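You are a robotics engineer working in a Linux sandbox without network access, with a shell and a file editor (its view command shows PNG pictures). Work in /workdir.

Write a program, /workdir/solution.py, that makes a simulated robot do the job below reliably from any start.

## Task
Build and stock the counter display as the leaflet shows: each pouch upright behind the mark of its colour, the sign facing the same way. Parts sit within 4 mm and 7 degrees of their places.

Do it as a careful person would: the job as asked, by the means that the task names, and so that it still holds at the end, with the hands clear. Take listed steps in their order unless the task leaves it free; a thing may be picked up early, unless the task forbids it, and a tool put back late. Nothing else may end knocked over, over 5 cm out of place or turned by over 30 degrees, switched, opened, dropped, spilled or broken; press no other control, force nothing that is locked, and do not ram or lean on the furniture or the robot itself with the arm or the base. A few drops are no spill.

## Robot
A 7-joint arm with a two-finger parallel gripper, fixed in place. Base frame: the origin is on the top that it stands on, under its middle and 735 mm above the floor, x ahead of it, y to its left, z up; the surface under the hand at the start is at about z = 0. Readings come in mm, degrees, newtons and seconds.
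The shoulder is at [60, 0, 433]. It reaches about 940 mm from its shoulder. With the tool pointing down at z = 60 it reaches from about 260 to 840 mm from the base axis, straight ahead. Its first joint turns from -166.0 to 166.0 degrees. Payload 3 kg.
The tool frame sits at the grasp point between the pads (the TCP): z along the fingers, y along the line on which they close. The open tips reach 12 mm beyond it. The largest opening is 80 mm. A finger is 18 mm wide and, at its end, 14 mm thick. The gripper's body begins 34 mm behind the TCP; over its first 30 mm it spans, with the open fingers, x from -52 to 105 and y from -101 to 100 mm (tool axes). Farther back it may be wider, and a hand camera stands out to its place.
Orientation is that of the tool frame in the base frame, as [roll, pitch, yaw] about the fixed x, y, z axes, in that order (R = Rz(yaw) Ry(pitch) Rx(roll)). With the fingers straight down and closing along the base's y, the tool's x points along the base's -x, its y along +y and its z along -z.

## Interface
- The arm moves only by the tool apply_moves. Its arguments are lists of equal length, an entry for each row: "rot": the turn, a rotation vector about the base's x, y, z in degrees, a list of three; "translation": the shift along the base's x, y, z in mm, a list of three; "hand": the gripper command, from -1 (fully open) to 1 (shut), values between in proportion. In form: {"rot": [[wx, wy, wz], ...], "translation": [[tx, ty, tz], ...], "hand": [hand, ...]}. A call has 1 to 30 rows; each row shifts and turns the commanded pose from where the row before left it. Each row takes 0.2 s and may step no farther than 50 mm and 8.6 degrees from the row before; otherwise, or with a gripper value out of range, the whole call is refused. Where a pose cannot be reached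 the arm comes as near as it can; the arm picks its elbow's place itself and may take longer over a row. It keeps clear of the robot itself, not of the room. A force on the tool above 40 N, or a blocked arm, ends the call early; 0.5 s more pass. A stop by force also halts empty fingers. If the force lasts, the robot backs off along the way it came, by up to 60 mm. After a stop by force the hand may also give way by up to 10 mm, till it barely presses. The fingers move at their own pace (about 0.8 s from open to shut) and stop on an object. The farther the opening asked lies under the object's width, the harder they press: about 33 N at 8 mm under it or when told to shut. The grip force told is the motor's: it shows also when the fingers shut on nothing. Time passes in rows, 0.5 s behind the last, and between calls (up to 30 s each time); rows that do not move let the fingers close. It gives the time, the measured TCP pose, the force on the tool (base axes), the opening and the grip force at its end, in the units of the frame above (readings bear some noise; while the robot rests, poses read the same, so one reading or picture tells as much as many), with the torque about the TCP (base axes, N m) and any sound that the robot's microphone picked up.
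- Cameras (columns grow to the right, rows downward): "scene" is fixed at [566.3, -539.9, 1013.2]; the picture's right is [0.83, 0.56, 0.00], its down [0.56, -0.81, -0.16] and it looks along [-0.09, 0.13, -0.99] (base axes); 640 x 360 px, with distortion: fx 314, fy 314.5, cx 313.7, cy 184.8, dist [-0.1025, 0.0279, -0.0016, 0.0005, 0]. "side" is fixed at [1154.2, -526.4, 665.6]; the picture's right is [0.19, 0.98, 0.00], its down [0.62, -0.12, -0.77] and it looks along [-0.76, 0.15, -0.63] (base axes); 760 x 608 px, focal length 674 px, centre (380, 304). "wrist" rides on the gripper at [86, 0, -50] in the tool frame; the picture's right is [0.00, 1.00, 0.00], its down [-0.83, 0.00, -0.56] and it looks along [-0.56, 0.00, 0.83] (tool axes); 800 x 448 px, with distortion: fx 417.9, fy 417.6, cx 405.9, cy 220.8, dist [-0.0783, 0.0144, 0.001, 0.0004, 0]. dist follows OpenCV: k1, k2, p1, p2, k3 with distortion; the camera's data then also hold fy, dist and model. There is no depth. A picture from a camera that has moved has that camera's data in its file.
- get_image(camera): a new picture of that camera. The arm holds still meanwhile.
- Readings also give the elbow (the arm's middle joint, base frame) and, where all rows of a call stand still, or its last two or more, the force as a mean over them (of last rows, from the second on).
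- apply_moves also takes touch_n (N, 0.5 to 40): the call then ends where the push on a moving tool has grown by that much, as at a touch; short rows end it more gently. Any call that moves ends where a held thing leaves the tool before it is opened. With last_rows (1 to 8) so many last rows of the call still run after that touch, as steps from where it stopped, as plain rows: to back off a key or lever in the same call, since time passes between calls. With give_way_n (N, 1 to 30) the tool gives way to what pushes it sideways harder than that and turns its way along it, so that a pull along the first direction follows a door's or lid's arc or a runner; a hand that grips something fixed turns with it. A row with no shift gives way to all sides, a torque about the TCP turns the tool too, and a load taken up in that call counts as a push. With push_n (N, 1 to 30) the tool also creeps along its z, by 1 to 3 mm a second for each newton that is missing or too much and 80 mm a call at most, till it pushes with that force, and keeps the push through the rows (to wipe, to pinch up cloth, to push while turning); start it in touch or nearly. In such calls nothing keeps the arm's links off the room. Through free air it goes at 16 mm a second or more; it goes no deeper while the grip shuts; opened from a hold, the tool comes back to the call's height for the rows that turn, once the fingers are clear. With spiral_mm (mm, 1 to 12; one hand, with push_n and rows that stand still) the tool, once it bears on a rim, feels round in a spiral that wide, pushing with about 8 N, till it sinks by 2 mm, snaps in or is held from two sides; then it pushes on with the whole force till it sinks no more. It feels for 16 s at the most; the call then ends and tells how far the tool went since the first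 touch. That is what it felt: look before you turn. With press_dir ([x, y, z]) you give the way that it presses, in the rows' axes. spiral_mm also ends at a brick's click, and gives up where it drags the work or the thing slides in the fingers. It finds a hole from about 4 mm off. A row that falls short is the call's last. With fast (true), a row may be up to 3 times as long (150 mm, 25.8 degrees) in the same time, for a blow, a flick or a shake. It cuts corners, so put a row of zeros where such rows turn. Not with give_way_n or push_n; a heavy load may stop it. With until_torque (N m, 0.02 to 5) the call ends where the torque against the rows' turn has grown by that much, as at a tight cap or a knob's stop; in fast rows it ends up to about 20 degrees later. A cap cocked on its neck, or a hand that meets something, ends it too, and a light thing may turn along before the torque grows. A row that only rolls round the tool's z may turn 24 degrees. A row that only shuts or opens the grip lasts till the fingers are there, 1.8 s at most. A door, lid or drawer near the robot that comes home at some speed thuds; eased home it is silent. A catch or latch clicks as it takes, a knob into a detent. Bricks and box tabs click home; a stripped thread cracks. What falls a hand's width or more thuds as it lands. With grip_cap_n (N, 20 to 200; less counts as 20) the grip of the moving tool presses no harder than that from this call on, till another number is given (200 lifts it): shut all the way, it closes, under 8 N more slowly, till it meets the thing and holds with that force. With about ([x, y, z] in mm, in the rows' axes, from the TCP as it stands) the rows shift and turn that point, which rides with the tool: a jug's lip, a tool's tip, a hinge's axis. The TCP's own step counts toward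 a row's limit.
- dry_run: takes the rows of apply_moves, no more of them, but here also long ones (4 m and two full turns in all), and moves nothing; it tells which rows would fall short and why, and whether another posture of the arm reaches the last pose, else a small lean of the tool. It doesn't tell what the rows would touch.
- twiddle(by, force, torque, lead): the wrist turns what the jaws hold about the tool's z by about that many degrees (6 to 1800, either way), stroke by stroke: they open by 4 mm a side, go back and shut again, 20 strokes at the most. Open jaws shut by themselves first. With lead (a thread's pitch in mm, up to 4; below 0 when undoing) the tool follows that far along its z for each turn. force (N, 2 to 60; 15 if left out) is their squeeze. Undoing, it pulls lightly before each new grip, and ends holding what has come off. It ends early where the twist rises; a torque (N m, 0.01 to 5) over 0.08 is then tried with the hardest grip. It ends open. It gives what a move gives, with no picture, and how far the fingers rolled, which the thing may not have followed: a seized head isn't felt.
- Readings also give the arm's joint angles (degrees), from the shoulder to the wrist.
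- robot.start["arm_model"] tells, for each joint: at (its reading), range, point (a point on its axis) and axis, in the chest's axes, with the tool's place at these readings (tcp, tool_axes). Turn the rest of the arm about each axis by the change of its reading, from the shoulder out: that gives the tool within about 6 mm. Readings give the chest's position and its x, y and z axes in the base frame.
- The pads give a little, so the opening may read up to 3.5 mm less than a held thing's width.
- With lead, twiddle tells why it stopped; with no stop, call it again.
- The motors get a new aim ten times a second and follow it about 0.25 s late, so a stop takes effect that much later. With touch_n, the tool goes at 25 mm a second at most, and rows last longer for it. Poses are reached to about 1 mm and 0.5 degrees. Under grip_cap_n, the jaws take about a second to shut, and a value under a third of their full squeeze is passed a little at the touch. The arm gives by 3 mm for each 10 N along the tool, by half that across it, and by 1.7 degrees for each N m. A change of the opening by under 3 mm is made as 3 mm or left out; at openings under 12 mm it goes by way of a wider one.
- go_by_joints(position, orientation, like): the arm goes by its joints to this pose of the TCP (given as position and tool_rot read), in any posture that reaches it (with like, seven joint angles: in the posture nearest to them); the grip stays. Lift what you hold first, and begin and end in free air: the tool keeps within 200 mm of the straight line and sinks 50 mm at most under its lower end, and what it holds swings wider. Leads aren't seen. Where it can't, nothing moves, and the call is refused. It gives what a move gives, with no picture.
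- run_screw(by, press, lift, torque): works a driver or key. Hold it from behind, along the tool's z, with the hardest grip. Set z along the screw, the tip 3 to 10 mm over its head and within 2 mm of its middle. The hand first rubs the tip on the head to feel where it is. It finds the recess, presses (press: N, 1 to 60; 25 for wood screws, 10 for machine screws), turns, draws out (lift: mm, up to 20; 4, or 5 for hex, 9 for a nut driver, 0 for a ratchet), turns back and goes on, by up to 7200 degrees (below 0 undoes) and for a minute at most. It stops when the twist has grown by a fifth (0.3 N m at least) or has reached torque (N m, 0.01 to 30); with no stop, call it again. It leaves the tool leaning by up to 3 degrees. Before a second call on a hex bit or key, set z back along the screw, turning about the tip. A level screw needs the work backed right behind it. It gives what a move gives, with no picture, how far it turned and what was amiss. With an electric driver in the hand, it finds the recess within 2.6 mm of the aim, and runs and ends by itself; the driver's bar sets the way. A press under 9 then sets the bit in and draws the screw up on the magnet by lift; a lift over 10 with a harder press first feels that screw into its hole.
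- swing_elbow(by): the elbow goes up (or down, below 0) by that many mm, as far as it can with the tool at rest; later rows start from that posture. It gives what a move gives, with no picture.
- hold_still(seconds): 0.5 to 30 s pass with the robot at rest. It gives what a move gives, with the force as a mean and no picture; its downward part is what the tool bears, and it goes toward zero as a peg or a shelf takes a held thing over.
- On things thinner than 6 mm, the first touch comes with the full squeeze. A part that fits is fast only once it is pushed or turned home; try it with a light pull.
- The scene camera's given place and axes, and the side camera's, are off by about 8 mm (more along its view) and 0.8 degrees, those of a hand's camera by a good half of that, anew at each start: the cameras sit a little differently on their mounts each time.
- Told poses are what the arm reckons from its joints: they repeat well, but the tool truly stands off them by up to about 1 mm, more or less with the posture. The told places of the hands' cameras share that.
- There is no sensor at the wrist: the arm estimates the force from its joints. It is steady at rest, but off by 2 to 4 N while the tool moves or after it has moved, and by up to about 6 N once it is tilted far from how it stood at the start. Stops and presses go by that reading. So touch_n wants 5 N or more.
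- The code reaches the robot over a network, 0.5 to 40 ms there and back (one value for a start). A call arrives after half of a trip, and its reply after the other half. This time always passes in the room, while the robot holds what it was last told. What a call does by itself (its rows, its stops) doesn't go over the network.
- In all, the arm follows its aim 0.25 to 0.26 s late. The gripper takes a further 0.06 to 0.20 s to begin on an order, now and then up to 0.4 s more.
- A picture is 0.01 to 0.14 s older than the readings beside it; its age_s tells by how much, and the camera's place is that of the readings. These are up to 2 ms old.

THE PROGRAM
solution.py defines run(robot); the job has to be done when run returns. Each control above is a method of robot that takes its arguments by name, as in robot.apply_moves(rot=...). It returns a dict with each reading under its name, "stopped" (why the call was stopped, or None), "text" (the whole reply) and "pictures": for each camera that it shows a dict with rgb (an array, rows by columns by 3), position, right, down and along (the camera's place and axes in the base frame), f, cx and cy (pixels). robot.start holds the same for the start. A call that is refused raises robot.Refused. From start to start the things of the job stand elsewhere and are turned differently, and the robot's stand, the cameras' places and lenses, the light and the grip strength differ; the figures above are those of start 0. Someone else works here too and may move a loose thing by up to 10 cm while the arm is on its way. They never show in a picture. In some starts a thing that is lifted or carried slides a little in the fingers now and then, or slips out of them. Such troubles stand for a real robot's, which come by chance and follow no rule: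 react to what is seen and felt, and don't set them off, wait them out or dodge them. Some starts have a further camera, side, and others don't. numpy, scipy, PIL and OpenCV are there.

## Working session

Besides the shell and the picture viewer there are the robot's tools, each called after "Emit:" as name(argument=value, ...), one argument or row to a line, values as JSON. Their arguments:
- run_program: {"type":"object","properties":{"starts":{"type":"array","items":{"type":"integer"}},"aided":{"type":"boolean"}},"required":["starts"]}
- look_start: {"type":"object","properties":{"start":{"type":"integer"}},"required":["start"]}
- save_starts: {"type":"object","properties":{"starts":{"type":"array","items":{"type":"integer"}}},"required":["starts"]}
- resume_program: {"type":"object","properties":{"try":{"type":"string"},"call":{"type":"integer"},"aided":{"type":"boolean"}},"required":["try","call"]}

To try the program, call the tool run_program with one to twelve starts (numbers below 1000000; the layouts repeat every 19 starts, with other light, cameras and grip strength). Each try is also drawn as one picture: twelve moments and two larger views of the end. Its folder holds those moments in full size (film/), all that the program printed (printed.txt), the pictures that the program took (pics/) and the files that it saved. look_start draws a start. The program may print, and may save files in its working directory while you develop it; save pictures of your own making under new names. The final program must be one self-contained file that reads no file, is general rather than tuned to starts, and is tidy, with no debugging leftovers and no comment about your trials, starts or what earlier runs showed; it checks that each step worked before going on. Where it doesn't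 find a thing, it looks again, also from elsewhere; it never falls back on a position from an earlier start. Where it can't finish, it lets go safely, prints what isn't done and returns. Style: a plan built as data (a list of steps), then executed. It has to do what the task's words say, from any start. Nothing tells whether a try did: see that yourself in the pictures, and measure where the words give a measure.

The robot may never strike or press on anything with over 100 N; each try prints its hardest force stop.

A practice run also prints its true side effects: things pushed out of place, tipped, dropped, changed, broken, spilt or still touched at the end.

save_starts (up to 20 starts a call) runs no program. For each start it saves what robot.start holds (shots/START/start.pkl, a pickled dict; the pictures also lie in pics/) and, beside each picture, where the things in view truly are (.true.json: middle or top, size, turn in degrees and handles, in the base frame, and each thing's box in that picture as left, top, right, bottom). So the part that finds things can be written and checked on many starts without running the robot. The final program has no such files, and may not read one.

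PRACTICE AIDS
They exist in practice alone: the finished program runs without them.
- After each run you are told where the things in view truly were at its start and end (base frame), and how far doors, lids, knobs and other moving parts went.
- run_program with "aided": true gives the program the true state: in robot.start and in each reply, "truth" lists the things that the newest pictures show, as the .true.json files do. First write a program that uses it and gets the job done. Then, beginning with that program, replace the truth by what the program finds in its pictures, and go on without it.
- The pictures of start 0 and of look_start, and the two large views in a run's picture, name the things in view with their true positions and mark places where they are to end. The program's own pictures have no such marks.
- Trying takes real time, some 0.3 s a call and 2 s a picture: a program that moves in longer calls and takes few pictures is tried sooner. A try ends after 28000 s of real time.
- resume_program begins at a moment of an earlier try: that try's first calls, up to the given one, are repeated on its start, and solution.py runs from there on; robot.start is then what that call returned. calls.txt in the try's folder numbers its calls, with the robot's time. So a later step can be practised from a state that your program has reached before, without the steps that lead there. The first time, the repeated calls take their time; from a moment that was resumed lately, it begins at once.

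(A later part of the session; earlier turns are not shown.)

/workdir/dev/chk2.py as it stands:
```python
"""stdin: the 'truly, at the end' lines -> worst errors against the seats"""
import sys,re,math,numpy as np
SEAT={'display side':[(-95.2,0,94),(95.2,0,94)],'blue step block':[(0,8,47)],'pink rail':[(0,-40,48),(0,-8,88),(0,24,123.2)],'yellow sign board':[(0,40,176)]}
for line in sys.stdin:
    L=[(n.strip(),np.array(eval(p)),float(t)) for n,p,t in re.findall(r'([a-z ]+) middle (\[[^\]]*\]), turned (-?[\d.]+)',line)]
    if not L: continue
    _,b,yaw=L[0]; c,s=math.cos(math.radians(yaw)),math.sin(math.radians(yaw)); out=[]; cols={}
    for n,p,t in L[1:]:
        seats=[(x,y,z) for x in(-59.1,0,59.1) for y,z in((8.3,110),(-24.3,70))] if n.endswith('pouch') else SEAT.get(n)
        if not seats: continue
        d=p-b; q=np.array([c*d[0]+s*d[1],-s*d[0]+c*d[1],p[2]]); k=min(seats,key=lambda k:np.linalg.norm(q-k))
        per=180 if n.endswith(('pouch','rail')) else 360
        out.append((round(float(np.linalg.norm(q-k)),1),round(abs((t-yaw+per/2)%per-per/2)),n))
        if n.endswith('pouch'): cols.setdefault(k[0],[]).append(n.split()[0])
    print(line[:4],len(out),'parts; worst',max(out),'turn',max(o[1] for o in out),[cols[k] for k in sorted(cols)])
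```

View /workdir/runs/061_start403/film.png

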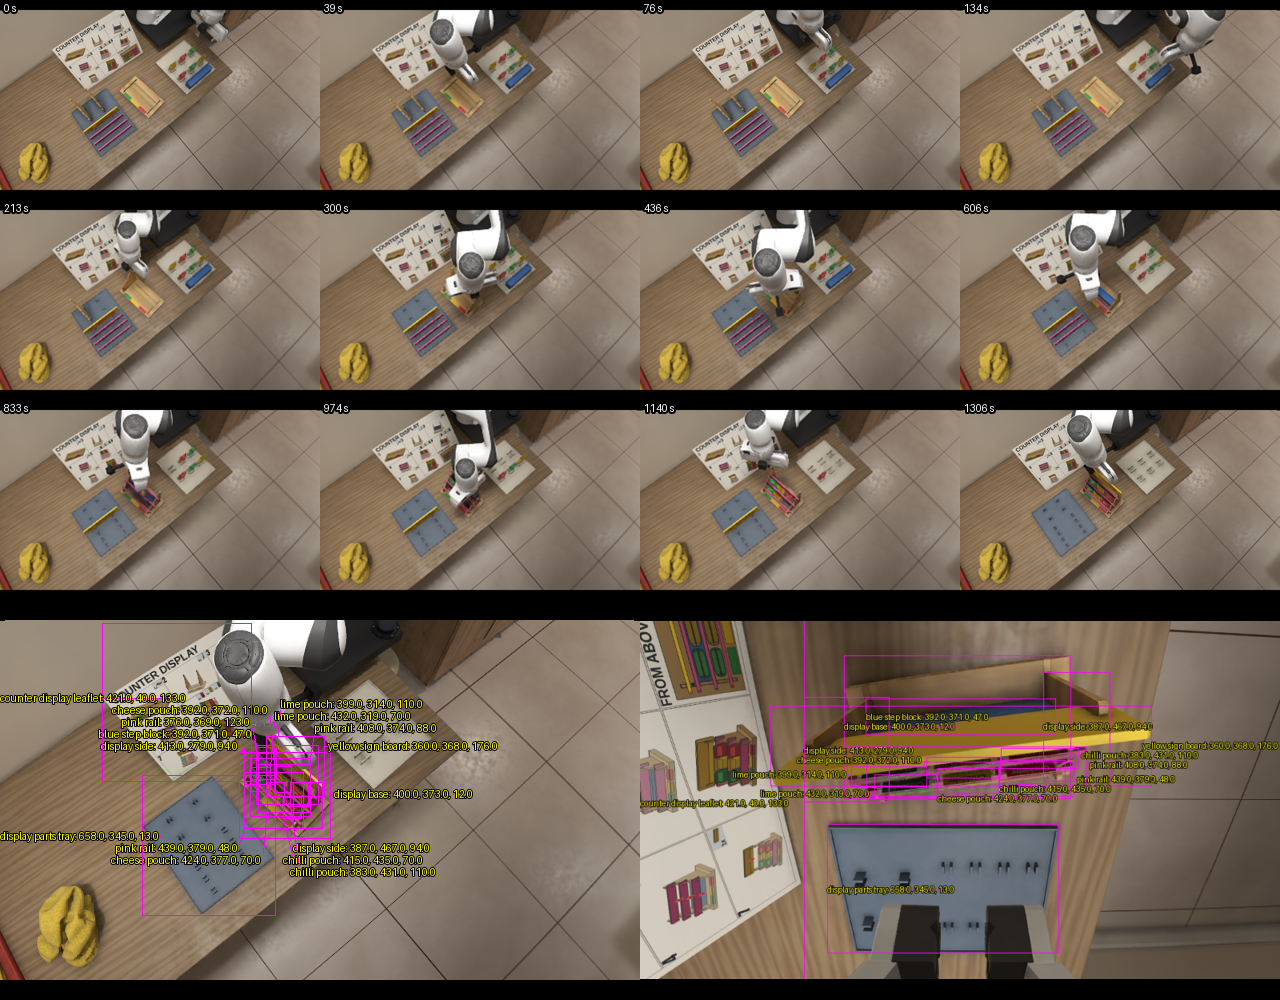

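Emit:
run_program(
  starts=[404,405,406,407],
)

```text
start 404: the program ran to its end; ended at 1155 s after 682 calls; force stops 0; side effects: none; picture: runs/062_start404/film.png
truly, at the start (base frame, mm): display base middle [542.0, 20.0, 12.0], turned -46.0 degrees; display side middle [685.0, -317.0, 90.0], turned 129.0 degrees; display side middle [627.0, -247.0, 90.0], turned 129.0 degrees; blue step block middle [358.0, 319.0, 37.0], turned -27.0 degrees; pink rail middle [817.0, -143.0, 24.0], turned 129.0 degrees; pink rail middle [786.0, -168.0, 24.0], turned 129.0 degrees; pink rail middle [755.0, -193.0, 24.0], turned 129.0 degrees; yellow sign board middle [725.0, -219.0, 40.0], turned 129.0 degrees; chilli pouch middle [417.0, 234.0, 52.0], turned 151.0 degrees; lime pouch middle [347.0, 273.0, 52.0], turned 151.0 degrees; cheese pouch middle [276.0, 311.0, 52.0], turned 151.0 degrees; cheese pouch middle [378.0, 164.0, 52.0], turned 151.0 degrees; chilli pouch middle [308.0, 202.0, 52.0], turned 151.0 degrees; lime pouch middle [238.0, 241.0, 52.0], turned 151.0 degrees; pouch tray middle [325.0, 233.0, 13.0], turned 151.0 degrees
truly, at the end (base frame, mm): display base middle [542.0, 20.0, 12.0], turned -46.0 degrees; display side middle [608.0, -49.0, 94.0], turned -46.0 degrees; display side middle [475.0, 88.0, 94.0], turned -46.0 degrees; blue step block middle [548.0, 24.0, 47.0], turned -46.0 degrees; pink rail middle [514.0, -9.0, 48.0], turned -46.0 degrees; pink rail middle [559.0, 36.0, 123.0], turned -46.0 degrees; pink rail middle [537.0, 13.0, 88.0], turned -46.0 degrees; yellow sign board middle [571.0, 47.0, 176.0], turned -46.0 degrees; chilli pouch middle [565.0, -39.0, 70.0], turned -46.0 degrees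; lime pouch middle [483.0, 45.0, 70.0], turned -46.0 degrees; cheese pouch middle [525.0, 3.0, 70.0], turned 134.0 degrees; cheese pouch middle [548.0, 26.0, 110.0], turned 134.0 degrees; chilli pouch middle [589.0, -17.0, 110.0], turned -46.0 degrees; lime pouch middle [507.0, 68.0, 110.0], turned 134.0 degrees; counter display leaflet middle [317.0, -276.0, 133.0], turned 129.0 degrees; pouch tray middle [325.0, 233.0, 13.0], turned 151.0 degrees
The display is done.

start 405: the program ran to its end; ended at 1079 s after 672 calls; force stops 0; side effects: none; picture: runs/062_start405/film.png
truly, at the start (base frame, mm): display base middle [349.0, -387.0, 12.0], turned 74.0 degrees; display side middle [-16.0, -275.0, 90.0], turned 11.0 degrees; display side middle [73.0, -259.0, 90.0], turned 11.0 degrees; blue step block middle [597.0, -469.0, 37.0], turned -10.0 degrees; pink rail middle [73.0, -475.0, 24.0], turned 11.0 degrees; pink rail middle [65.0, -436.0, 24.0], turned 11.0 degrees; pink rail middle [58.0, -397.0, 24.0], turned 11.0 degrees; yellow sign board middle [51.0, -357.0, 40.0], turned 11.0 degrees; chilli pouch middle [529.0, -393.0, 52.0], turned -10.0 degrees; lime pouch middle [608.0, -407.0, 52.0], turned -10.0 degrees; cheese pouch middle [686.0, -420.0, 52.0], turned -10.0 degrees; cheese pouch middle [542.0, -314.0, 52.0], turned -10.0 degrees; chilli pouch middle [621.0, -328.0, 52.0], turned -10.0 degrees; lime pouch middle [700.0, -341.0, 52.0], turned -10.0 degrees; display parts tray middle [50.0, -353.0, 13.0], turned 11.0 degrees; counter display leaflet middle [456.0, -42.0, 133.0], turned -7.0 degrees
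truly, at the end (base frame, mm): display base middle [347.0, -386.0, 12.0], turned 74.0 degrees; display side middle [320.0, -478.0, 94.0], turned 73.0 degrees; display side middle [374.0, -295.0, 94.0], turned 74.0 degrees; blue step block middle [339.0, -385.0, 47.0], turned 74.0 degrees; pink rail middle [385.0, -398.0, 48.0], turned -107.0 degrees; pink rail middle [355.0, -389.0, 88.0], turned -107.0 degrees; pink rail middle [324.0, -380.0, 123.0], turned -106.0 degrees; yellow sign board middle [308.0, -376.0, 176.0], turned 74.0 degrees; chilli pouch middle [386.0, -338.0, 70.0], turned 73.0 degrees; lime pouch middle [354.0, -450.0, 70.0], turned 74.0 degrees; cheese pouch middle [370.0, -393.0, 70.0], turned -107.0 degrees; cheese pouch middle [339.0, -384.0, 110.0], turned 74.0 degrees; chilli pouch middle [357.0, -328.0, 110.0], turned 73.0 degrees; lime pouch middle [322.0, -441.0, 110.0], turned -106.0 degrees; counter display leaflet middle [456.0, -42.0, 133.0], turned -7.0 degrees; pouch tray middle [615.0, -362.0, 13.0], turned -10.0 degrees
The display is done.

start 406: the program ran to its end; ended at 1199 s after 721 calls; force stops 0; side effects: none; picture: runs/062_start406/film.png
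truly, at the start (base frame, mm): display base middle [432.0, -337.0, 12.0], turned -110.0 degrees; display side middle [69.0, -267.0, 90.0], turned 7.0 degrees; display side middle [158.0, -255.0, 90.0], turned 7.0 degrees; blue step block middle [716.0, -491.0, 37.0], turned 1.0 degrees; pink rail middle [146.0, -472.0, 24.0], turned 7.0 degrees; pink rail middle [141.0, -432.0, 24.0], turned 7.0 degrees; pink rail middle [136.0, -393.0, 24.0], turned 7.0 degrees; yellow sign board middle [131.0, -353.0, 40.0], turned 7.0 degrees; chilli pouch middle [635.0, -430.0, 52.0], turned 1.0 degrees; lime pouch middle [715.0, -428.0, 52.0], turned 1.0 degrees; cheese pouch middle [795.0, -427.0, 52.0], turned 1.0 degrees; cheese pouch middle [633.0, -350.0, 52.0], turned 1.0 degrees; chilli pouch middle [713.0, -348.0, 52.0], turned 1.0 degrees; lime pouch middle [793.0, -347.0, 52.0], turned 1.0 degrees; display parts tray middle [130.0, -348.0, 13.0], turned 7.0 degrees; counter display leaflet middle [444.0, -53.0, 133.0], turned 2.0 degrees
truly, at the end (base frame, mm): display base middle [432.0, -337.0, 12.0], turned -110.0 degrees; display side middle [400.0, -426.0, 94.0], turned -110.0 degrees; display side middle [465.0, -247.0, 94.0], turned -110.0 degrees; blue step block middle [440.0, -340.0, 47.0], turned -110.0 degrees; pink rail middle [395.0, -323.0, 48.0], turned 70.0 degrees; pink rail middle [424.0, -334.0, 88.0], turned -110.0 degrees; pink rail middle [454.0, -345.0, 123.0], turned 70.0 degrees; yellow sign board middle [470.0, -349.0, 176.0], turned -110.0 degrees; chilli pouch middle [420.0, -395.0, 110.0], turned -110.0 degrees; lime pouch middle [429.0, -273.0, 70.0], turned -110.0 degrees; cheese pouch middle [440.0, -340.0, 110.0], turned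 70.0 degrees; cheese pouch middle [410.0, -328.0, 70.0], turned -110.0 degrees; chilli pouch middle [389.0, -384.0, 70.0], turned -110.0 degrees; lime pouch middle [460.0, -284.0, 110.0], turned 70.0 degrees; counter display leaflet middle [444.0, -53.0, 133.0], turned 2.0 degrees; pouch tray middle [714.0, -383.0, 13.0], turned 1.0 degrees
The display is done.

start 407: the program ran to its end; ended at 1179 s after 716 calls; force stops 0; side effects: none; picture: runs/062_start407/film.png
truly, at the start (base frame, mm): display base middle [435.0, -295.0, 12.0], turned 0.0 degrees; display side middle [111.0, -221.0, 90.0], turned -1.0 degrees; display side middle [201.0, -222.0, 90.0], turned -1.0 degrees; blue step block middle [703.0, -400.0, 37.0], turned -2.0 degrees; pink rail middle [158.0, -434.0, 24.0], turned -1.0 degrees; pink rail middle [158.0, -394.0, 24.0], turned -1.0 degrees; pink rail middle [159.0, -354.0, 24.0], turned -1.0 degrees; yellow sign board middle [159.0, -314.0, 40.0], turned -1.0 degrees; chilli pouch middle [625.0, -334.0, 52.0], turned -2.0 degrees; lime pouch middle [705.0, -337.0, 52.0], turned -2.0 degrees; cheese pouch middle [785.0, -339.0, 52.0], turned -2.0 degrees; cheese pouch middle [628.0, -254.0, 52.0], turned -2.0 degrees; chilli pouch middle [708.0, -257.0, 52.0], turned -2.0 degrees; lime pouch middle [800.0, -259.0, 52.0], turned -1.0 degrees; display parts tray middle [159.0, -309.0, 13.0], turned -1.0 degrees
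truly, at the end (base frame, mm): display base middle [435.0, -293.0, 12.0], turned 0.0 degrees; display side middle [530.0, -292.0, 94.0], turned 0.0 degrees; display side middle [340.0, -292.0, 94.0], turned 0.0 degrees; blue step block middle [436.0, -285.0, 47.0], turned 0.0 degrees; pink rail middle [436.0, -332.0, 48.0], turned 0.0 degrees; pink rail middle [435.0, -300.0, 88.0], turned 0.0 degrees; pink rail middle [436.0, -268.0, 123.0], turned 0.0 degrees; yellow sign board middle [435.0, -252.0, 176.0], turned 0.0 degrees; chilli pouch middle [495.0, -284.0, 110.0], turned 0.0 degrees; lime pouch middle [377.0, -317.0, 70.0], turned 0.0 degrees; cheese pouch middle [436.0, -317.0, 70.0], turned 0.0 degrees; cheese pouch middle [435.0, -285.0, 110.0], turned 180.0 degrees; chilli pouch middle [494.0, -316.0, 70.0], turned 0.0 degrees; lime pouch middle [377.0, -285.0, 110.0], turned 0.0 degrees; counter display leaflet middle [454.0, 12.0, 133.0], turned 13.0 degrees; pouch tray middle [706.0, -292.0, 13.0], turned -2.0 degrees
The display is done.
```

```bash
cd /workdir; python3 dev/chk2.py <<'E'
404 : display base middle [542.0, 20.0, 12.0], turned -46.0 degrees; display side middle [608.0, -49.0, 94.0], turned -46.0 degrees; display side middle [475.0, 88.0, 94.0], turned -46.0 degrees; blue step block middle [548.0, 24.0, 47.0], turned -46.0 degrees; pink rail middle [514.0, -9.0, 48.0], turned -46.0 degrees; pink rail middle [559.0, 36.0, 123.0], turned -46.0 degrees; pink rail middle [537.0, 13.0, 88.0], turned -46.0 degrees; yellow sign board middle [571.0, 47.0, 176.0], turned -46.0 degrees; chilli pouch middle [565.0, -39.0, 70.0], turned -46.0 degrees; lime pouch middle [483.0, 45.0, 70.0], turned -46.0 degrees; cheese pouch middle [525.0, 3.0, 70.0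], turned 134.0 degrees; cheese pouch middle [548.0, 26.0, 110.0], turned 134.0 degrees; chilli pouch middle [589.0, -17.0, 110.0], turned -46.0 degrees; lime pouch middle [507.0, 68.0, 110.0], turned 134.0 degrees
405 : display base middle [347.0, -386.0, 12.0], turned 74.0 degrees; display side middle [320.0, -478.0, 94.0], turned 73.0 degrees; display side middle [374.0, -295.0, 94.0], turned 74.0 degrees; blue step block middle [339.0, -385.0, 47.0], turned 74.0 degrees; pink rail middle [385.0, -398.0, 48.0], turned -107.0 degrees; pink rail middle [355.0, -389.0, 88.0], turned -107.0 degrees; pink rail middle [324.0, -380.0, 123.0], turned -106.0 degrees; yellow sign board middle [308.0, -376.0, 176.0], turned 74.0 degrees; chilli pouch middle [386.0, -338.0, 70.0], turned 73.0 degrees; lime pouch middle [354.0, -450.0, 70.0], turned 74.0 degrees; cheese pouch middle [370.0, -393.0, 70.0], turned -107.0 degrees; cheese pouch middle [339.0, -384.0, 110.0], turned 74.0 degrees; chilli pouch middle [357.0, -328.0, 110.0], turned 73.0 degrees; lime pouch middle [322.0, -441.0, 110.0], turned -106.0 degrees
406 : display base middle [432.0, -337.0, 12.0], turned -110.0 degrees; display side middle [400.0, -426.0, 94.0], turned -110.0 degrees; display side middle [465.0, -247.0, 94.0], turned -110.0 degrees; blue step block middle [440.0, -340.0, 47.0], turned -110.0 degrees; pink rail middle [395.0, -323.0, 48.0], turned 70.0 degrees; pink rail middle [424.0, -334.0, 88.0], turned -110.0 degrees; pink rail middle [454.0, -345.0, 123.0], turned 70.0 degrees; yellow sign board middle [470.0, -349.0, 176.0], turned -110.0 degrees; chilli pouch middle [420.0, -395.0, 110.0], turned -110.0 degrees; lime pouch middle [429.0, -273.0, 70.0], turned -110.0 degrees; cheese pouch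 middle [440.0, -340.0, 110.0], turned 70.0 degrees; cheese pouch middle [410.0, -328.0, 70.0], turned -110.0 degrees; chilli pouch middle [389.0, -384.0, 70.0], turned -110.0 degrees; lime pouch middle [460.0, -284.0, 110.0], turned 70.0 degrees
407 : display base middle [435.0, -293.0, 12.0], turned 0.0 degrees; display side middle [530.0, -292.0, 94.0], turned 0.0 degrees; display side middle [340.0, -292.0, 94.0], turned 0.0 degrees; blue step block middle [436.0, -285.0, 47.0], turned 0.0 degrees; pink rail middle [436.0, -332.0, 48.0], turned 0.0 degrees; pink rail middle [435.0, -300.0, 88.0], turned 0.0 degrees; pink rail middle [436.0, -268.0, 123.0], turned 0.0 degrees; yellow sign board middle [435.0, -252.0, 176.0], turned 0.0 degrees; chilli pouch middle [495.0, -284.0, 110.0], turned 0.0 degrees; lime pouch middle [377.0, -317.0, 70.0], turned 0.0 degrees; cheese pouch middle [436.0, -317.0, 70.0], turned 0.0 degrees; cheese pouch middle [435.0, -285.0, 110.0], turned 180.0 degrees; chilli pouch middle [494.0, -316.0, 70.0], turned 0.0 degrees; lime pouch middle [377.0, -285.0, 110.0], turned 0.0 degrees
E
```

```text
404  13 parts; worst (1.6, 0, 'pink rail') turn 0 [['lime', 'lime'], ['cheese', 'cheese'], ['chilli', 'chilli']]
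405  13 parts; worst (2.2, 1, 'chilli pouch') turn 1 [['lime', 'lime'], ['cheese', 'cheese'], ['chilli', 'chilli']]
406  13 parts; worst (1.7, 0, 'yellow sign board') turn 0 [['lime', 'lime'], ['cheese', 'cheese'], ['chilli', 'chilli']]
407  13 parts; worst (1.4, 0, 'pink rail') turn 0 [['lime', 'lime'], ['cheese', 'cheese'], ['chilli', 'chilli']]
```

Emit:
run_program(
  starts=[408,409,410,411],
)

```text
start 408: the program ran to its end; ended at 1102 s after 700 calls; force stops 0; side effects: none; picture: runs/063_start408/film.png
truly, at the start (base frame, mm): display base middle [444.0, -316.0, 12.0], turned 19.0 degrees; display side middle [108.0, -255.0, 90.0], turned 1.0 degrees; display side middle [198.0, -254.0, 90.0], turned 1.0 degrees; blue step block middle [733.0, -431.0, 37.0], turned -1.0 degrees; pink rail middle [160.0, -468.0, 24.0], turned 1.0 degrees; pink rail middle [159.0, -428.0, 24.0], turned 1.0 degrees; pink rail middle [159.0, -388.0, 24.0], turned 1.0 degrees; yellow sign board middle [159.0, -348.0, 40.0], turned 1.0 degrees; chilli pouch middle [654.0, -367.0, 52.0], turned -1.0 degrees; lime pouch middle [734.0, -368.0, 52.0], turned -1.0 degrees; cheese pouch middle [814.0, -369.0, 52.0], turned -1.0 degrees; cheese pouch middle [655.0, -287.0, 52.0], turned -1.0 degrees; chilli pouch middle [735.0, -288.0, 52.0], turned -1.0 degrees; lime pouch middle [815.0, -289.0, 52.0], turned -1.0 degrees; display parts tray middle [158.0, -343.0, 13.0], turned 1.0 degrees; counter display leaflet middle [473.0, -36.0, 133.0], turned -8.0 degrees
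truly, at the end (base frame, mm): display base middle [444.0, -316.0, 12.0], turned 19.0 degrees; display side middle [534.0, -285.0, 94.0], turned 19.0 degrees; display side middle [354.0, -347.0, 94.0], turned 19.0 degrees; blue step block middle [442.0, -308.0, 47.0], turned 19.0 degrees; pink rail middle [456.0, -354.0, 48.0], turned 19.0 degrees; pink rail middle [447.0, -323.0, 88.0], turned 19.0 degrees; pink rail middle [437.0, -293.0, 123.0], turned 19.0 degrees; yellow sign board middle [431.0, -278.0, 176.0], turned 19.0 degrees; chilli pouch middle [508.0, -319.0, 70.0], turned 19.0 degrees; lime pouch middle [396.0, -358.0, 70.0], turned 19.0 degrees; cheese pouch middle [441.0, -308.0, 110.0], turned 19.0 degrees; cheese pouch middle [453.0, -338.0, 70.0], turned 19.0 degrees; chilli pouch middle [498.0, -288.0, 110.0], turned 19.0 degrees; lime pouch middle [387.0, -327.0, 110.0], turned 19.0 degrees; counter display leaflet middle [473.0, -36.0, 133.0], turned -8.0 degrees; pouch tray middle [734.0, -323.0, 13.0], turned -1.0 degrees
The display is done.

start 409: the program ran to its end; ended at 1087 s after 690 calls; force stops 0; side effects: none; picture: runs/063_start409/film.png
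truly, at the start (base frame, mm): display base middle [411.0, -418.0, 12.0], turned 76.0 degrees; display side middle [110.0, -260.0, 90.0], turned -4.0 degrees; display side middle [200.0, -265.0, 90.0], turned -4.0 degrees; blue step block middle [696.0, -484.0, 37.0], turned -3.0 degrees; pink rail middle [147.0, -475.0, 24.0], turned -4.0 degrees; pink rail middle [149.0, -435.0, 24.0], turned -4.0 degrees; pink rail middle [152.0, -396.0, 24.0], turned -4.0 degrees; yellow sign board middle [154.0, -356.0, 40.0], turned -4.0 degrees; chilli pouch middle [620.0, -417.0, 52.0], turned -3.0 degrees; lime pouch middle [700.0, -422.0, 52.0], turned -3.0 degrees; cheese pouch middle [780.0, -426.0, 52.0], turned -3.0 degrees; cheese pouch middle [624.0, -337.0, 52.0], turned -3.0 degrees; chilli pouch middle [704.0, -342.0, 52.0], turned -3.0 degrees; lime pouch middle [784.0, -346.0, 52.0], turned -3.0 degrees; display parts tray middle [155.0, -351.0, 13.0], turned -4.0 degrees; counter display leaflet middle [491.0, -44.0, 133.0], turned 9.0 degrees
truly, at the end (base frame, mm): display base middle [409.0, -419.0, 12.0], turned 75.0 degrees; display side middle [434.0, -327.0, 94.0], turned 75.0 degrees; display side middle [385.0, -511.0, 94.0], turned 75.0 degrees; blue step block middle [401.0, -416.0, 47.0], turned 75.0 degrees; pink rail middle [448.0, -430.0, 48.0], turned -105.0 degrees; pink rail middle [418.0, -420.0, 88.0], turned 75.0 degrees; pink rail middle [386.0, -412.0, 123.0], turned 75.0 degrees; yellow sign board middle [371.0, -408.0, 176.0], turned 75.0 degrees; chilli pouch middle [447.0, -368.0, 70.0], turned 75.0 degrees; lime pouch middle [418.0, -482.0, 70.0], turned 75.0 degrees; cheese pouch middle [400.0, -417.0, 110.0], turned 75.0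 degrees; cheese pouch middle [432.0, -425.0, 70.0], turned 75.0 degrees; chilli pouch middle [416.0, -360.0, 110.0], turned 75.0 degrees; lime pouch middle [386.0, -475.0, 110.0], turned -105.0 degrees; counter display leaflet middle [491.0, -44.0, 133.0], turned 9.0 degrees; pouch tray middle [702.0, -377.0, 13.0], turned -3.0 degrees
The display is done.

start 410: the program ran to its end; ended at 1152 s after 686 calls; force stops 0; side effects: none; picture: runs/063_start410/film.png
truly, at the start (base frame, mm): display base middle [325.0, -247.0, 12.0], turned -168.0 degrees; display side middle [205.0, -642.0, 90.0], turned 87.0 degrees; display side middle [209.0, -552.0, 90.0], turned 87.0 degrees; blue step block middle [400.0, 9.0, 37.0], turned 91.0 degrees; pink rail middle [420.0, -602.0, 24.0], turned 87.0 degrees; pink rail middle [380.0, -600.0, 24.0], turned 87.0 degrees; pink rail middle [340.0, -598.0, 24.0], turned 87.0 degrees; yellow sign board middle [300.0, -596.0, 40.0], turned 87.0 degrees; chilli pouch middle [339.0, -72.0, 52.0], turned 91.0 degrees; lime pouch middle [337.0, 8.0, 52.0], turned 91.0 degrees; cheese pouch middle [336.0, 88.0, 52.0], turned 91.0 degrees; cheese pouch middle [259.0, -73.0, 52.0], turned 91.0 degrees; chilli pouch middle [257.0, 7.0, 52.0], turned 91.0 degrees; lime pouch middle [256.0, 87.0, 52.0], turned 91.0 degrees; counter display leaflet middle [-8.0, -353.0, 133.0], turned 84.0 degrees; display parts tray middle [295.0, -596.0, 13.0], turned 87.0 degrees
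truly, at the end (base frame, mm): display base middle [325.0, -247.0, 12.0], turned -168.0 degrees; display side middle [418.0, -228.0, 94.0], turned -168.0 degrees; display side middle [232.0, -266.0, 94.0], turned -168.0 degrees; blue step block middle [326.0, -254.0, 47.0], turned -168.0 degrees; pink rail middle [318.0, -207.0, 48.0], turned 12.0 degrees; pink rail middle [323.0, -239.0, 88.0], turned 12.0 degrees; pink rail middle [330.0, -270.0, 123.0], turned -168.0 degrees; yellow sign board middle [332.0, -286.0, 176.0], turned -168.0 degrees; chilli pouch middle [262.0, -235.0, 70.0], turned -168.0 degrees; lime pouch middle [378.0, -210.0, 70.0], turned -169.0 degrees; cheese pouch middle [320.0, -223.0, 70.0], turned 11.0 degrees; cheese pouch middle [326.0, -254.0, 110.0], turned 12.0 degrees; chilli pouch middle [269.0, -267.0, 110.0], turned -168.0 degrees; lime pouch middle [384.0, -243.0, 110.0], turned 12.0 degrees; pouch tray middle [292.0, 8.0, 13.0], turned 91.0 degrees
The display is done.

start 411: the program ran to its end; ended at 2237 s after 1077 calls; force stops 0; side effects: none; picture: runs/063_start411/film.png
truly, at the start (base frame, mm): display base middle [454.0, -369.0, 12.0], turned 78.0 degrees; display side middle [70.0, -253.0, 90.0], turned -1.0 degrees; display side middle [160.0, -254.0, 90.0], turned -1.0 degrees; blue step block middle [709.0, -436.0, 37.0], turned 6.0 degrees; pink rail middle [118.0, -467.0, 24.0], turned -1.0 degrees; pink rail middle [119.0, -427.0, 24.0], turned -1.0 degrees; pink rail middle [119.0, -387.0, 24.0], turned -1.0 degrees; yellow sign board middle [119.0, -347.0, 40.0], turned -1.0 degrees; chilli pouch middle [623.0, -381.0, 52.0], turned 6.0 degrees; lime pouch middle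 [702.0, -373.0, 52.0], turned 6.0 degrees; cheese pouch middle [782.0, -366.0, 52.0], turned 6.0 degrees; cheese pouch middle [615.0, -302.0, 52.0], turned 6.0 degrees; chilli pouch middle [694.0, -294.0, 52.0], turned 6.0 degrees; lime pouch middle [774.0, -286.0, 52.0], turned 6.0 degrees; counter display leaflet middle [447.0, -59.0, 133.0], turned -1.0 degrees; pouch tray middle [698.0, -329.0, 13.0], turned 6.0 degrees
truly, at the end (base frame, mm): display base middle [453.0, -368.0, 12.0], turned 78.0 degrees; display side middle [473.0, -276.0, 94.0], turned 78.0 degrees; display side middle [434.0, -462.0, 94.0], turned 78.0 degrees; blue step block middle [445.0, -367.0, 47.0], turned 78.0 degrees; pink rail middle [492.0, -377.0, 48.0], turned -102.0 degrees; pink rail middle [112.0, -412.0, 18.0], turned -1.0 degrees; pink rail middle [461.0, -371.0, 88.0], turned 78.0 degrees; yellow sign board middle [119.0, -347.0, 40.0], turned -1.0 degrees; chilli pouch middle [623.0, -381.0, 52.0], turned 6.0 degrees; lime pouch middle [702.0, -373.0, 52.0], turned 6.0 degrees; cheese pouch middle [782.0, -366.0, 52.0], turned 6.0 degrees; cheese pouch middle [615.0, -302.0, 52.0], turned 6.0 degrees; chilli pouch middle [694.0, -294.0, 52.0], turned 6.0 degrees; lime pouch middle [774.0, -286.0, 52.0], turned 6.0 degrees; display parts tray middle [119.0, -342.0, 13.0], turned -1.0 degrees; counter display leaflet middle [447.0, -59.0, 133.0], turned -1.0 degrees
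Setback: a move was stopped: stopped in row 4: the held thing left the tool; the commanded pose is now the measured one
Setback: the fingers met something at the rail
Setback: the fingers met something at the rail
Setback: the fingers met something at the rail
Setback: the fingers met something at the rail
Setback: the fingers met something at the rail
Setback: the fingers met something at the rail
Setback: the fingers met something at the rail
Setback: the fingers met something at the rail
Setback: the rail is not where it was
Not done: back rail, back middle pouch, back left pouch, back right pouch, front middle pouch, front left pouch, front right pouch, sign
```

```bash
cd /workdir; cat src/*.py | cmp - solution.py && echo "solution = src"; python3 dev/chk2.py <<'E'
408 : display base middle [444.0, -316.0, 12.0], turned 19.0 degrees; display side middle [534.0, -285.0, 94.0], turned 19.0 degrees; display side middle [354.0, -347.0, 94.0], turned 19.0 degrees; blue step block middle [442.0, -308.0, 47.0], turned 19.0 degrees; pink rail middle [456.0, -354.0, 48.0], turned 19.0 degrees; pink rail middle [447.0, -323.0, 88.0], turned 19.0 degrees; pink rail middle [437.0, -293.0, 123.0], turned 19.0 degrees; yellow sign board middle [431.0, -278.0, 176.0], turned 19.0 degrees; chilli pouch middle [508.0, -319.0, 70.0], turned 19.0 degrees; lime pouch middle [396.0, -358.0, 70.0], turned 19.0 degrees; cheese pouch middle [441.0, -308.0, 110.0], turned 19.0 degrees; cheese pouch middle [453.0, -338.0, 70.0], turned 19.0 degrees; chilli pouch middle [498.0, -288.0, 110.0], turned 19.0 degrees; lime pouch middle [387.0, -327.0, 110.0], turned 19.0 degrees
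409 : display base middle [409.0, -419.0, 12.0], turned 75.0 degrees; display side middle [434.0, -327.0, 94.0], turned 75.0 degrees; display side middle [385.0, -511.0, 94.0], turned 75.0 degrees; blue step block middle [401.0, -416.0, 47.0], turned 75.0 degrees; pink rail middle [448.0, -430.0, 48.0], turned -105.0 degrees; pink rail middle [418.0, -420.0, 88.0], turned 75.0 degrees; pink rail middle [386.0, -412.0, 123.0], turned 75.0 degrees; yellow sign board middle [371.0, -408.0, 176.0], turned 75.0 degrees; chilli pouch middle [447.0, -368.0, 70.0], turned 75.0 degrees; lime pouch middle [418.0, -482.0, 70.0], turned 75.0 degrees; cheese pouch middle [400.0, -417.0, 110.0], turned 75.0 degrees; cheese pouch middle [432.0, -425.0, 70.0], turned 75.0 degrees; chilli pouch middle [416.0, -360.0, 110.0], turned 75.0 degrees; lime pouch middle [386.0, -475.0, 110.0], turned -105.0 degrees
410 : display base middle [325.0, -247.0, 12.0], turned -168.0 degrees; display side middle [418.0, -228.0, 94.0], turned -168.0 degrees; display side middle [232.0, -266.0, 94.0], turned -168.0 degrees; blue step block middle [326.0, -254.0, 47.0], turned -168.0 degrees; pink rail middle [318.0, -207.0, 48.0], turned 12.0 degrees; pink rail middle [323.0, -239.0, 88.0], turned 12.0 degrees; pink rail middle [330.0, -270.0, 123.0], turned -168.0 degrees; yellow sign board middle [332.0, -286.0, 176.0], turned -168.0 degrees; chilli pouch middle [262.0, -235.0, 70.0], turned -168.0 degrees; lime pouch middle [378.0, -210.0, 70.0], turned -169.0 degrees; cheese pouch middle [320.0, -223.0, 70.0], turned 11.0 degrees; cheese pouch middle [326.0, -254.0, 110.0], turned 12.0 degrees; chilli pouch middle [269.0, -267.0, 110.0], turned -168.0 degrees; lime pouch middle [384.0, -243.0, 110.0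], turned 12.0 degrees
E
ls runs/063_start411/pics | wc -l; ls runs/063_start411/pics | tail -60 | grep png | tr '\n' ' '; wc -l runs/063_start411/calls.txt
```

```text
solution = src
408  13 parts; worst (1.6, 0, 'lime pouch') turn 0 [['lime', 'lime'], ['cheese', 'cheese'], ['chilli', 'chilli']]
409  13 parts; worst (1.7, 0, 'pink rail') turn 0 [['lime', 'lime'], ['cheese', 'cheese'], ['chilli', 'chilli']]
410  13 parts; worst (1.6, 0, 'pink rail') turn 1 [['lime', 'lime'], ['cheese', 'cheese'], ['chilli', 'chilli']]
504
867_wrist.png 871_wrist.png 875_wrist.png 887_wrist.png 890_wrist.png 895_wrist.png 900_wrist.png 904_wrist.png 907_wrist.png 910_wrist.png 913_wrist.png 916_wrist.png 919_wrist.png 922_wrist.png 925_wrist.png 931_wrist.png 936_wrist.png 941_wrist.png 951_wrist.png 954_wrist.png 959_wrist.png 963_wrist.png 967_wrist.png 971_wrist.png 974_wrist.png 977_wrist.png 980_wrist.png 985_wrist.png 990_wrist.png 995_wrist.png 1077 runs/063_start411/calls.txt
```

View /workdir/runs/063_start411/film.png

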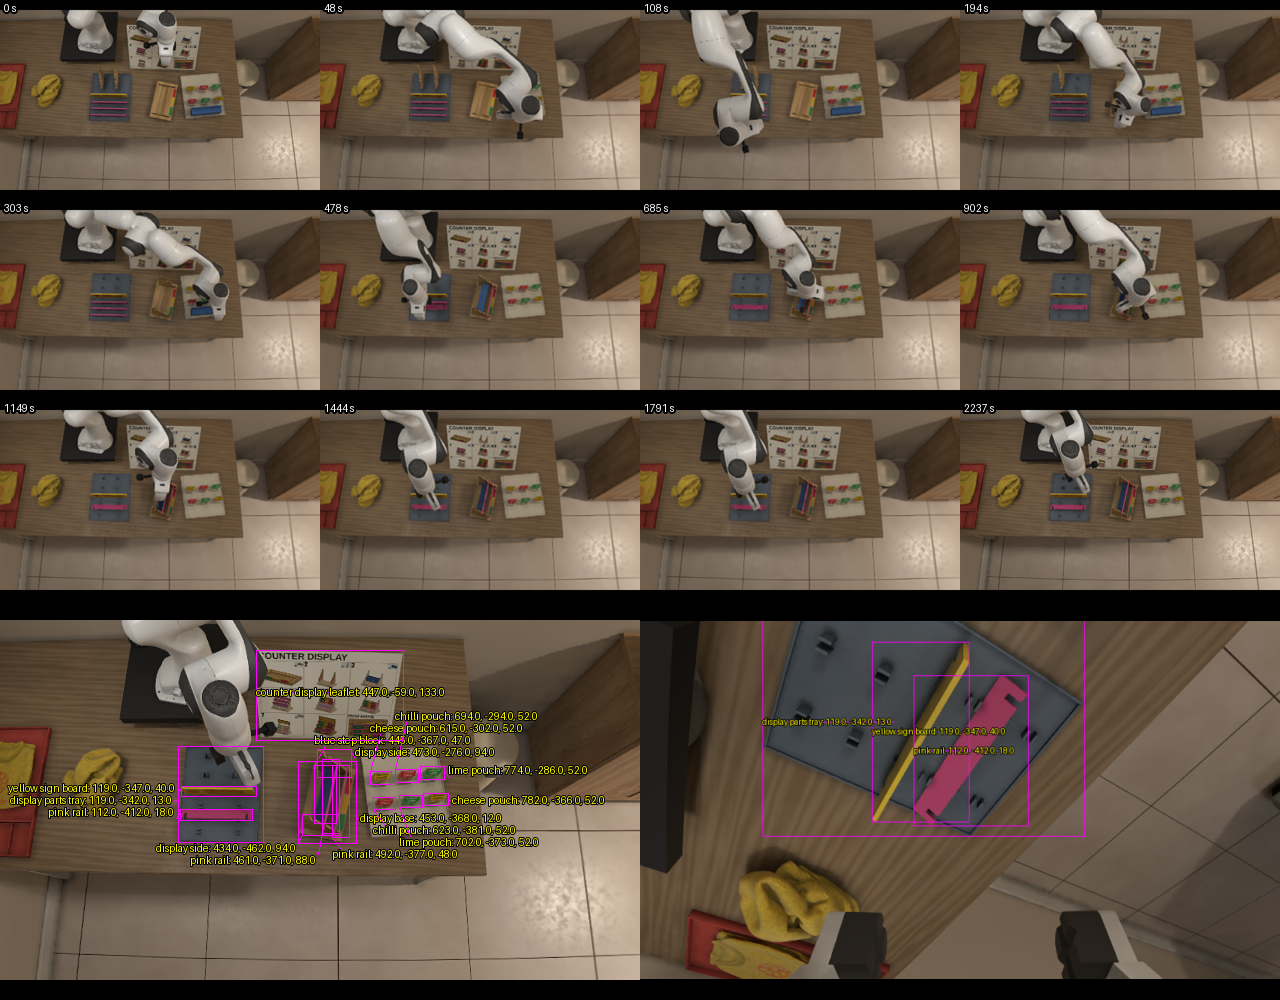

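```bash
cd /workdir; cat runs/063_start411/pics/995_wrist.json | head -c 900; echo; ls runs/063_start411/pics | grep wrist.png | sort -n | tail -45 | tr '\n' ' '; python3 - <<'E'
import cv2,numpy as np,glob
d='/workdir/runs/063_start411/pics/'
ims=[cv2.imread(d+f'{n}_wrist.png') for n in (931,936,941,985,990,995)]
cv2.imwrite('/tmp/v.png',np.vstack([np.hstack(ims[i:i+2]) for i in (0,2,4)]))
E
grep -n "def finger_shape" -A10 src/10_geometry.py; cat dev/show.py | head -30
```

```text
{"position": [230.9, -348.7, 243.2], "right": [0.5008, -0.8656, 0.0007], "down": [-0.6816, -0.3938, 0.6167], "along": [-0.5335, -0.3093, -0.7872], "f": 417.9, "cx": 405.9, "cy": 220.8, "fy": 417.6, "dist": [-0.0783, 0.0144, 0.001, 0.0004, 0], "model": "radial", "age_s": 0.07}
963_wrist.png 967_wrist.png 971_wrist.png 974_wrist.png 977_wrist.png 980_wrist.png 985_wrist.png 990_wrist.png 995_wrist.png 1005_wrist.png 1008_wrist.png 1013_wrist.png 1017_wrist.png 1020_wrist.png 1023_wrist.png 1026_wrist.png 1030_wrist.png 1034_wrist.png 1046_wrist.png 1049_wrist.png 1054_wrist.png 1059_wrist.png 1063_wrist.png 1066_wrist.png 1069_wrist.png 1072_wrist.png 1075_wrist.png 1078_wrist.png 1081_wrist.png 1084_wrist.png 1090_wrist.png 1095_wrist.png 1100_wrist.png 1104_wrist.png 1107_wrist.png 1112_wrist.png 1116_wrist.png 1119_wrist.png 1122_wrist.png 1125_wrist.png 1128_wrist.png 1131_wrist.png 1134_wrist.png 1137_wrist.png 1140_wrist.png 195:def finger_shape(opening):
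196-    solids = []
197-    for s in (-1, 1):
198-        y = s * opening / 2
199-        solids += [box((-9, 9), (y, y + s * 14), (-8, 12)),
200-                   np.vstack([box((-9, 9), (y, y + s * 15), (-6,)), box((-11, 11), (y, y + s * 27), (-24, -34))])]
201-    return Shape(solids)
202-
203-
204-LENS = shift(86, 0, -50) @ spin(y=-34)
205-
import sys,pickle,cv2,numpy as np
def load(d): return pickle.load(open(d+'/shots.pkl','rb'))
def mont(ims,cols,out,scale=1):
    ims=[cv2.resize(i,None,fx=scale,fy=scale,interpolation=cv2.INTER_CUBIC if scale>1 else cv2.INTER_AREA) for i in ims]
    h=max(i.shape[0] for i in ims); w=max(i.shape[1] for i in ims)
    ims=[cv2.copyMakeBorder(i,0,h-i.shape[0],0,w-i.shape[1],0) for i in ims]
    while len(ims)%cols: ims.append(ims[0]*0)
    cv2.imwrite(out,np.vstack([np.hstack(ims[r:r+cols]) for r in range(0,len(ims),cols)]))
if __name__=='__main__':
    S=load(sys.argv[1]); names=sys.argv[4:]
    D={n:p for n,p,_ in S}
    ims=[]
    for n in names:
        im=np.ascontiguousarray(D[n]['rgb'][::-1,::-1,::-1]); im=np.clip(im*1.3,0,255).astype(np.uint8); cv2.putText(im,n,(5,20),0,.6,(0,255,255),1); ims.append(im)
    mont(ims,int(sys.argv[2]),'/tmp/v.png',float(sys.argv[3]))
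```

View /tmp/v.png

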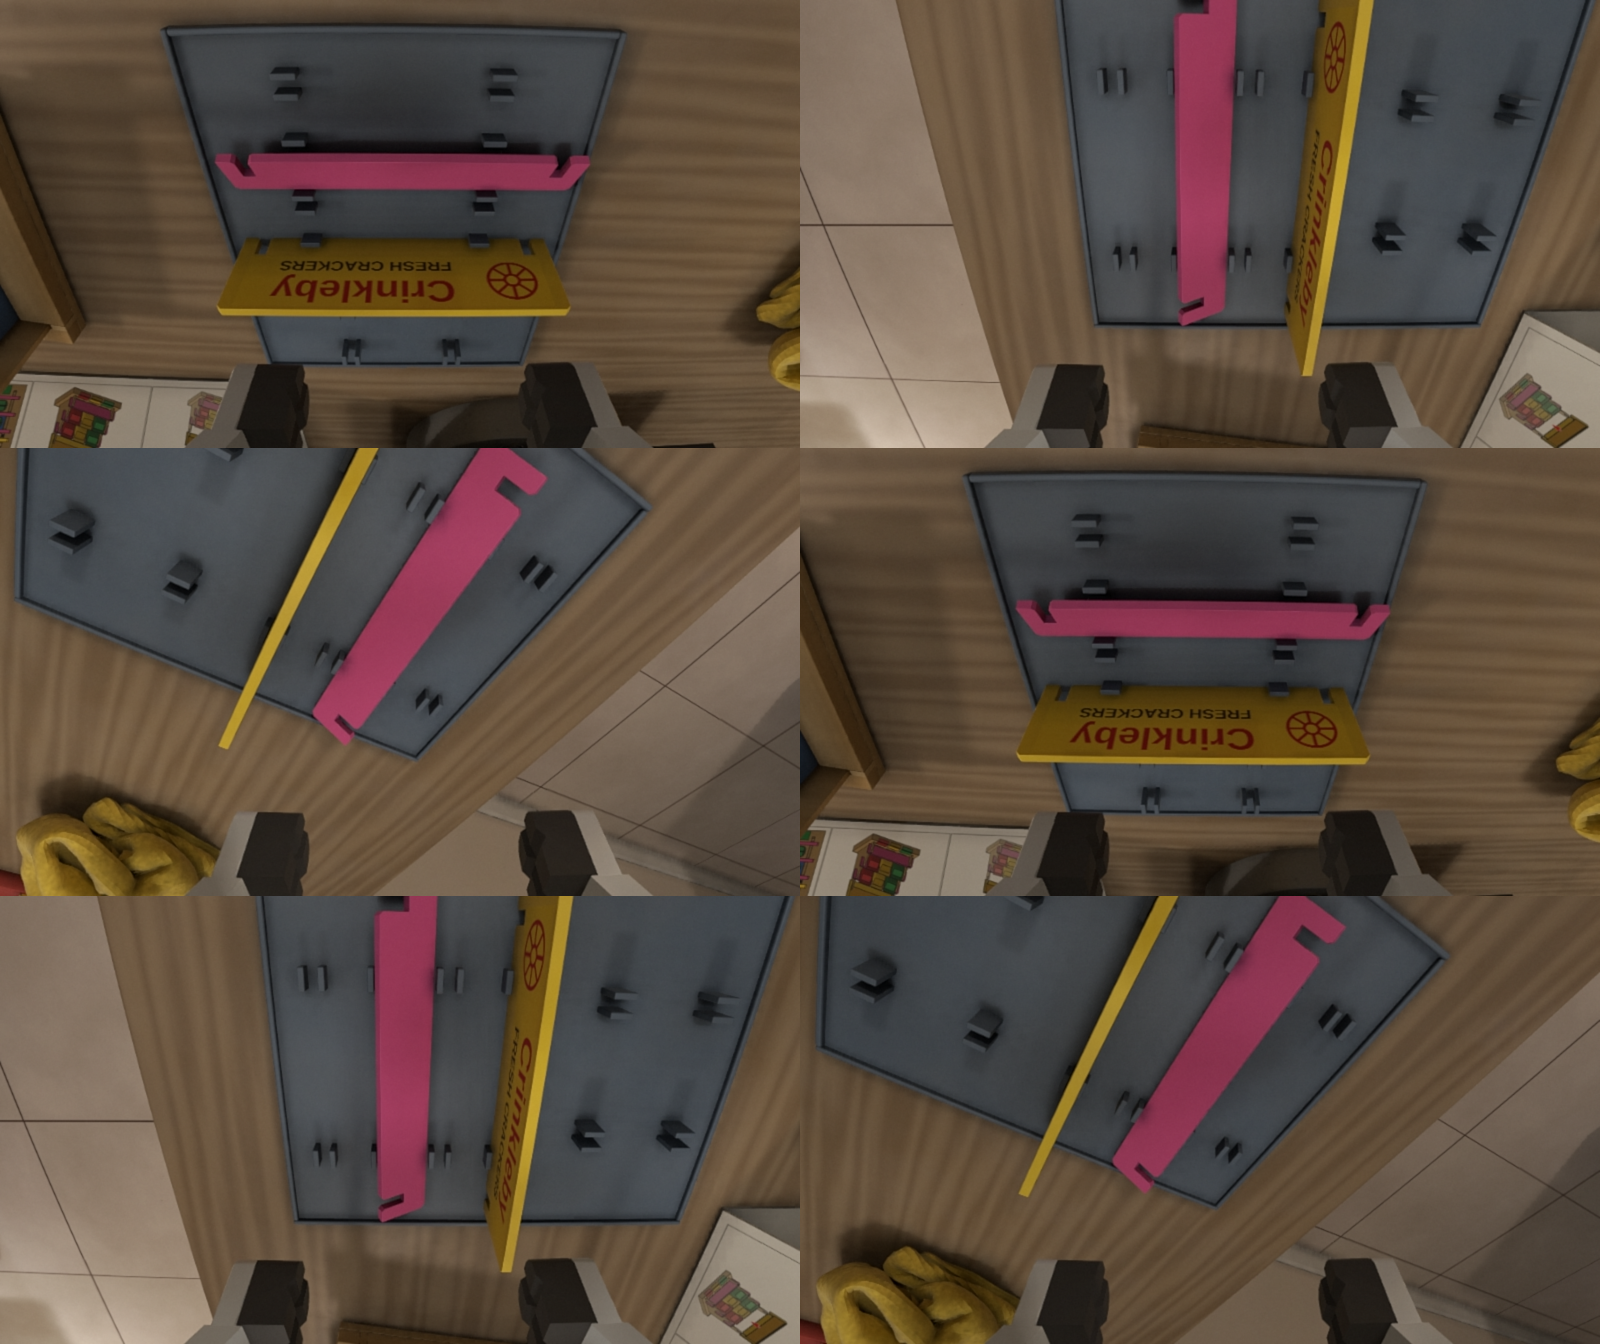

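```bash
cd /workdir && cmp solution.py runs/063_start408/solution.py && echo same && python3 -m py_compile solution.py && wc -l solution.py && grep -nE "open\(|np\.load|pickle|imread|imwrite|truth|\.save\(" solution.py | head
```

```text
same
2255 solution.py
```

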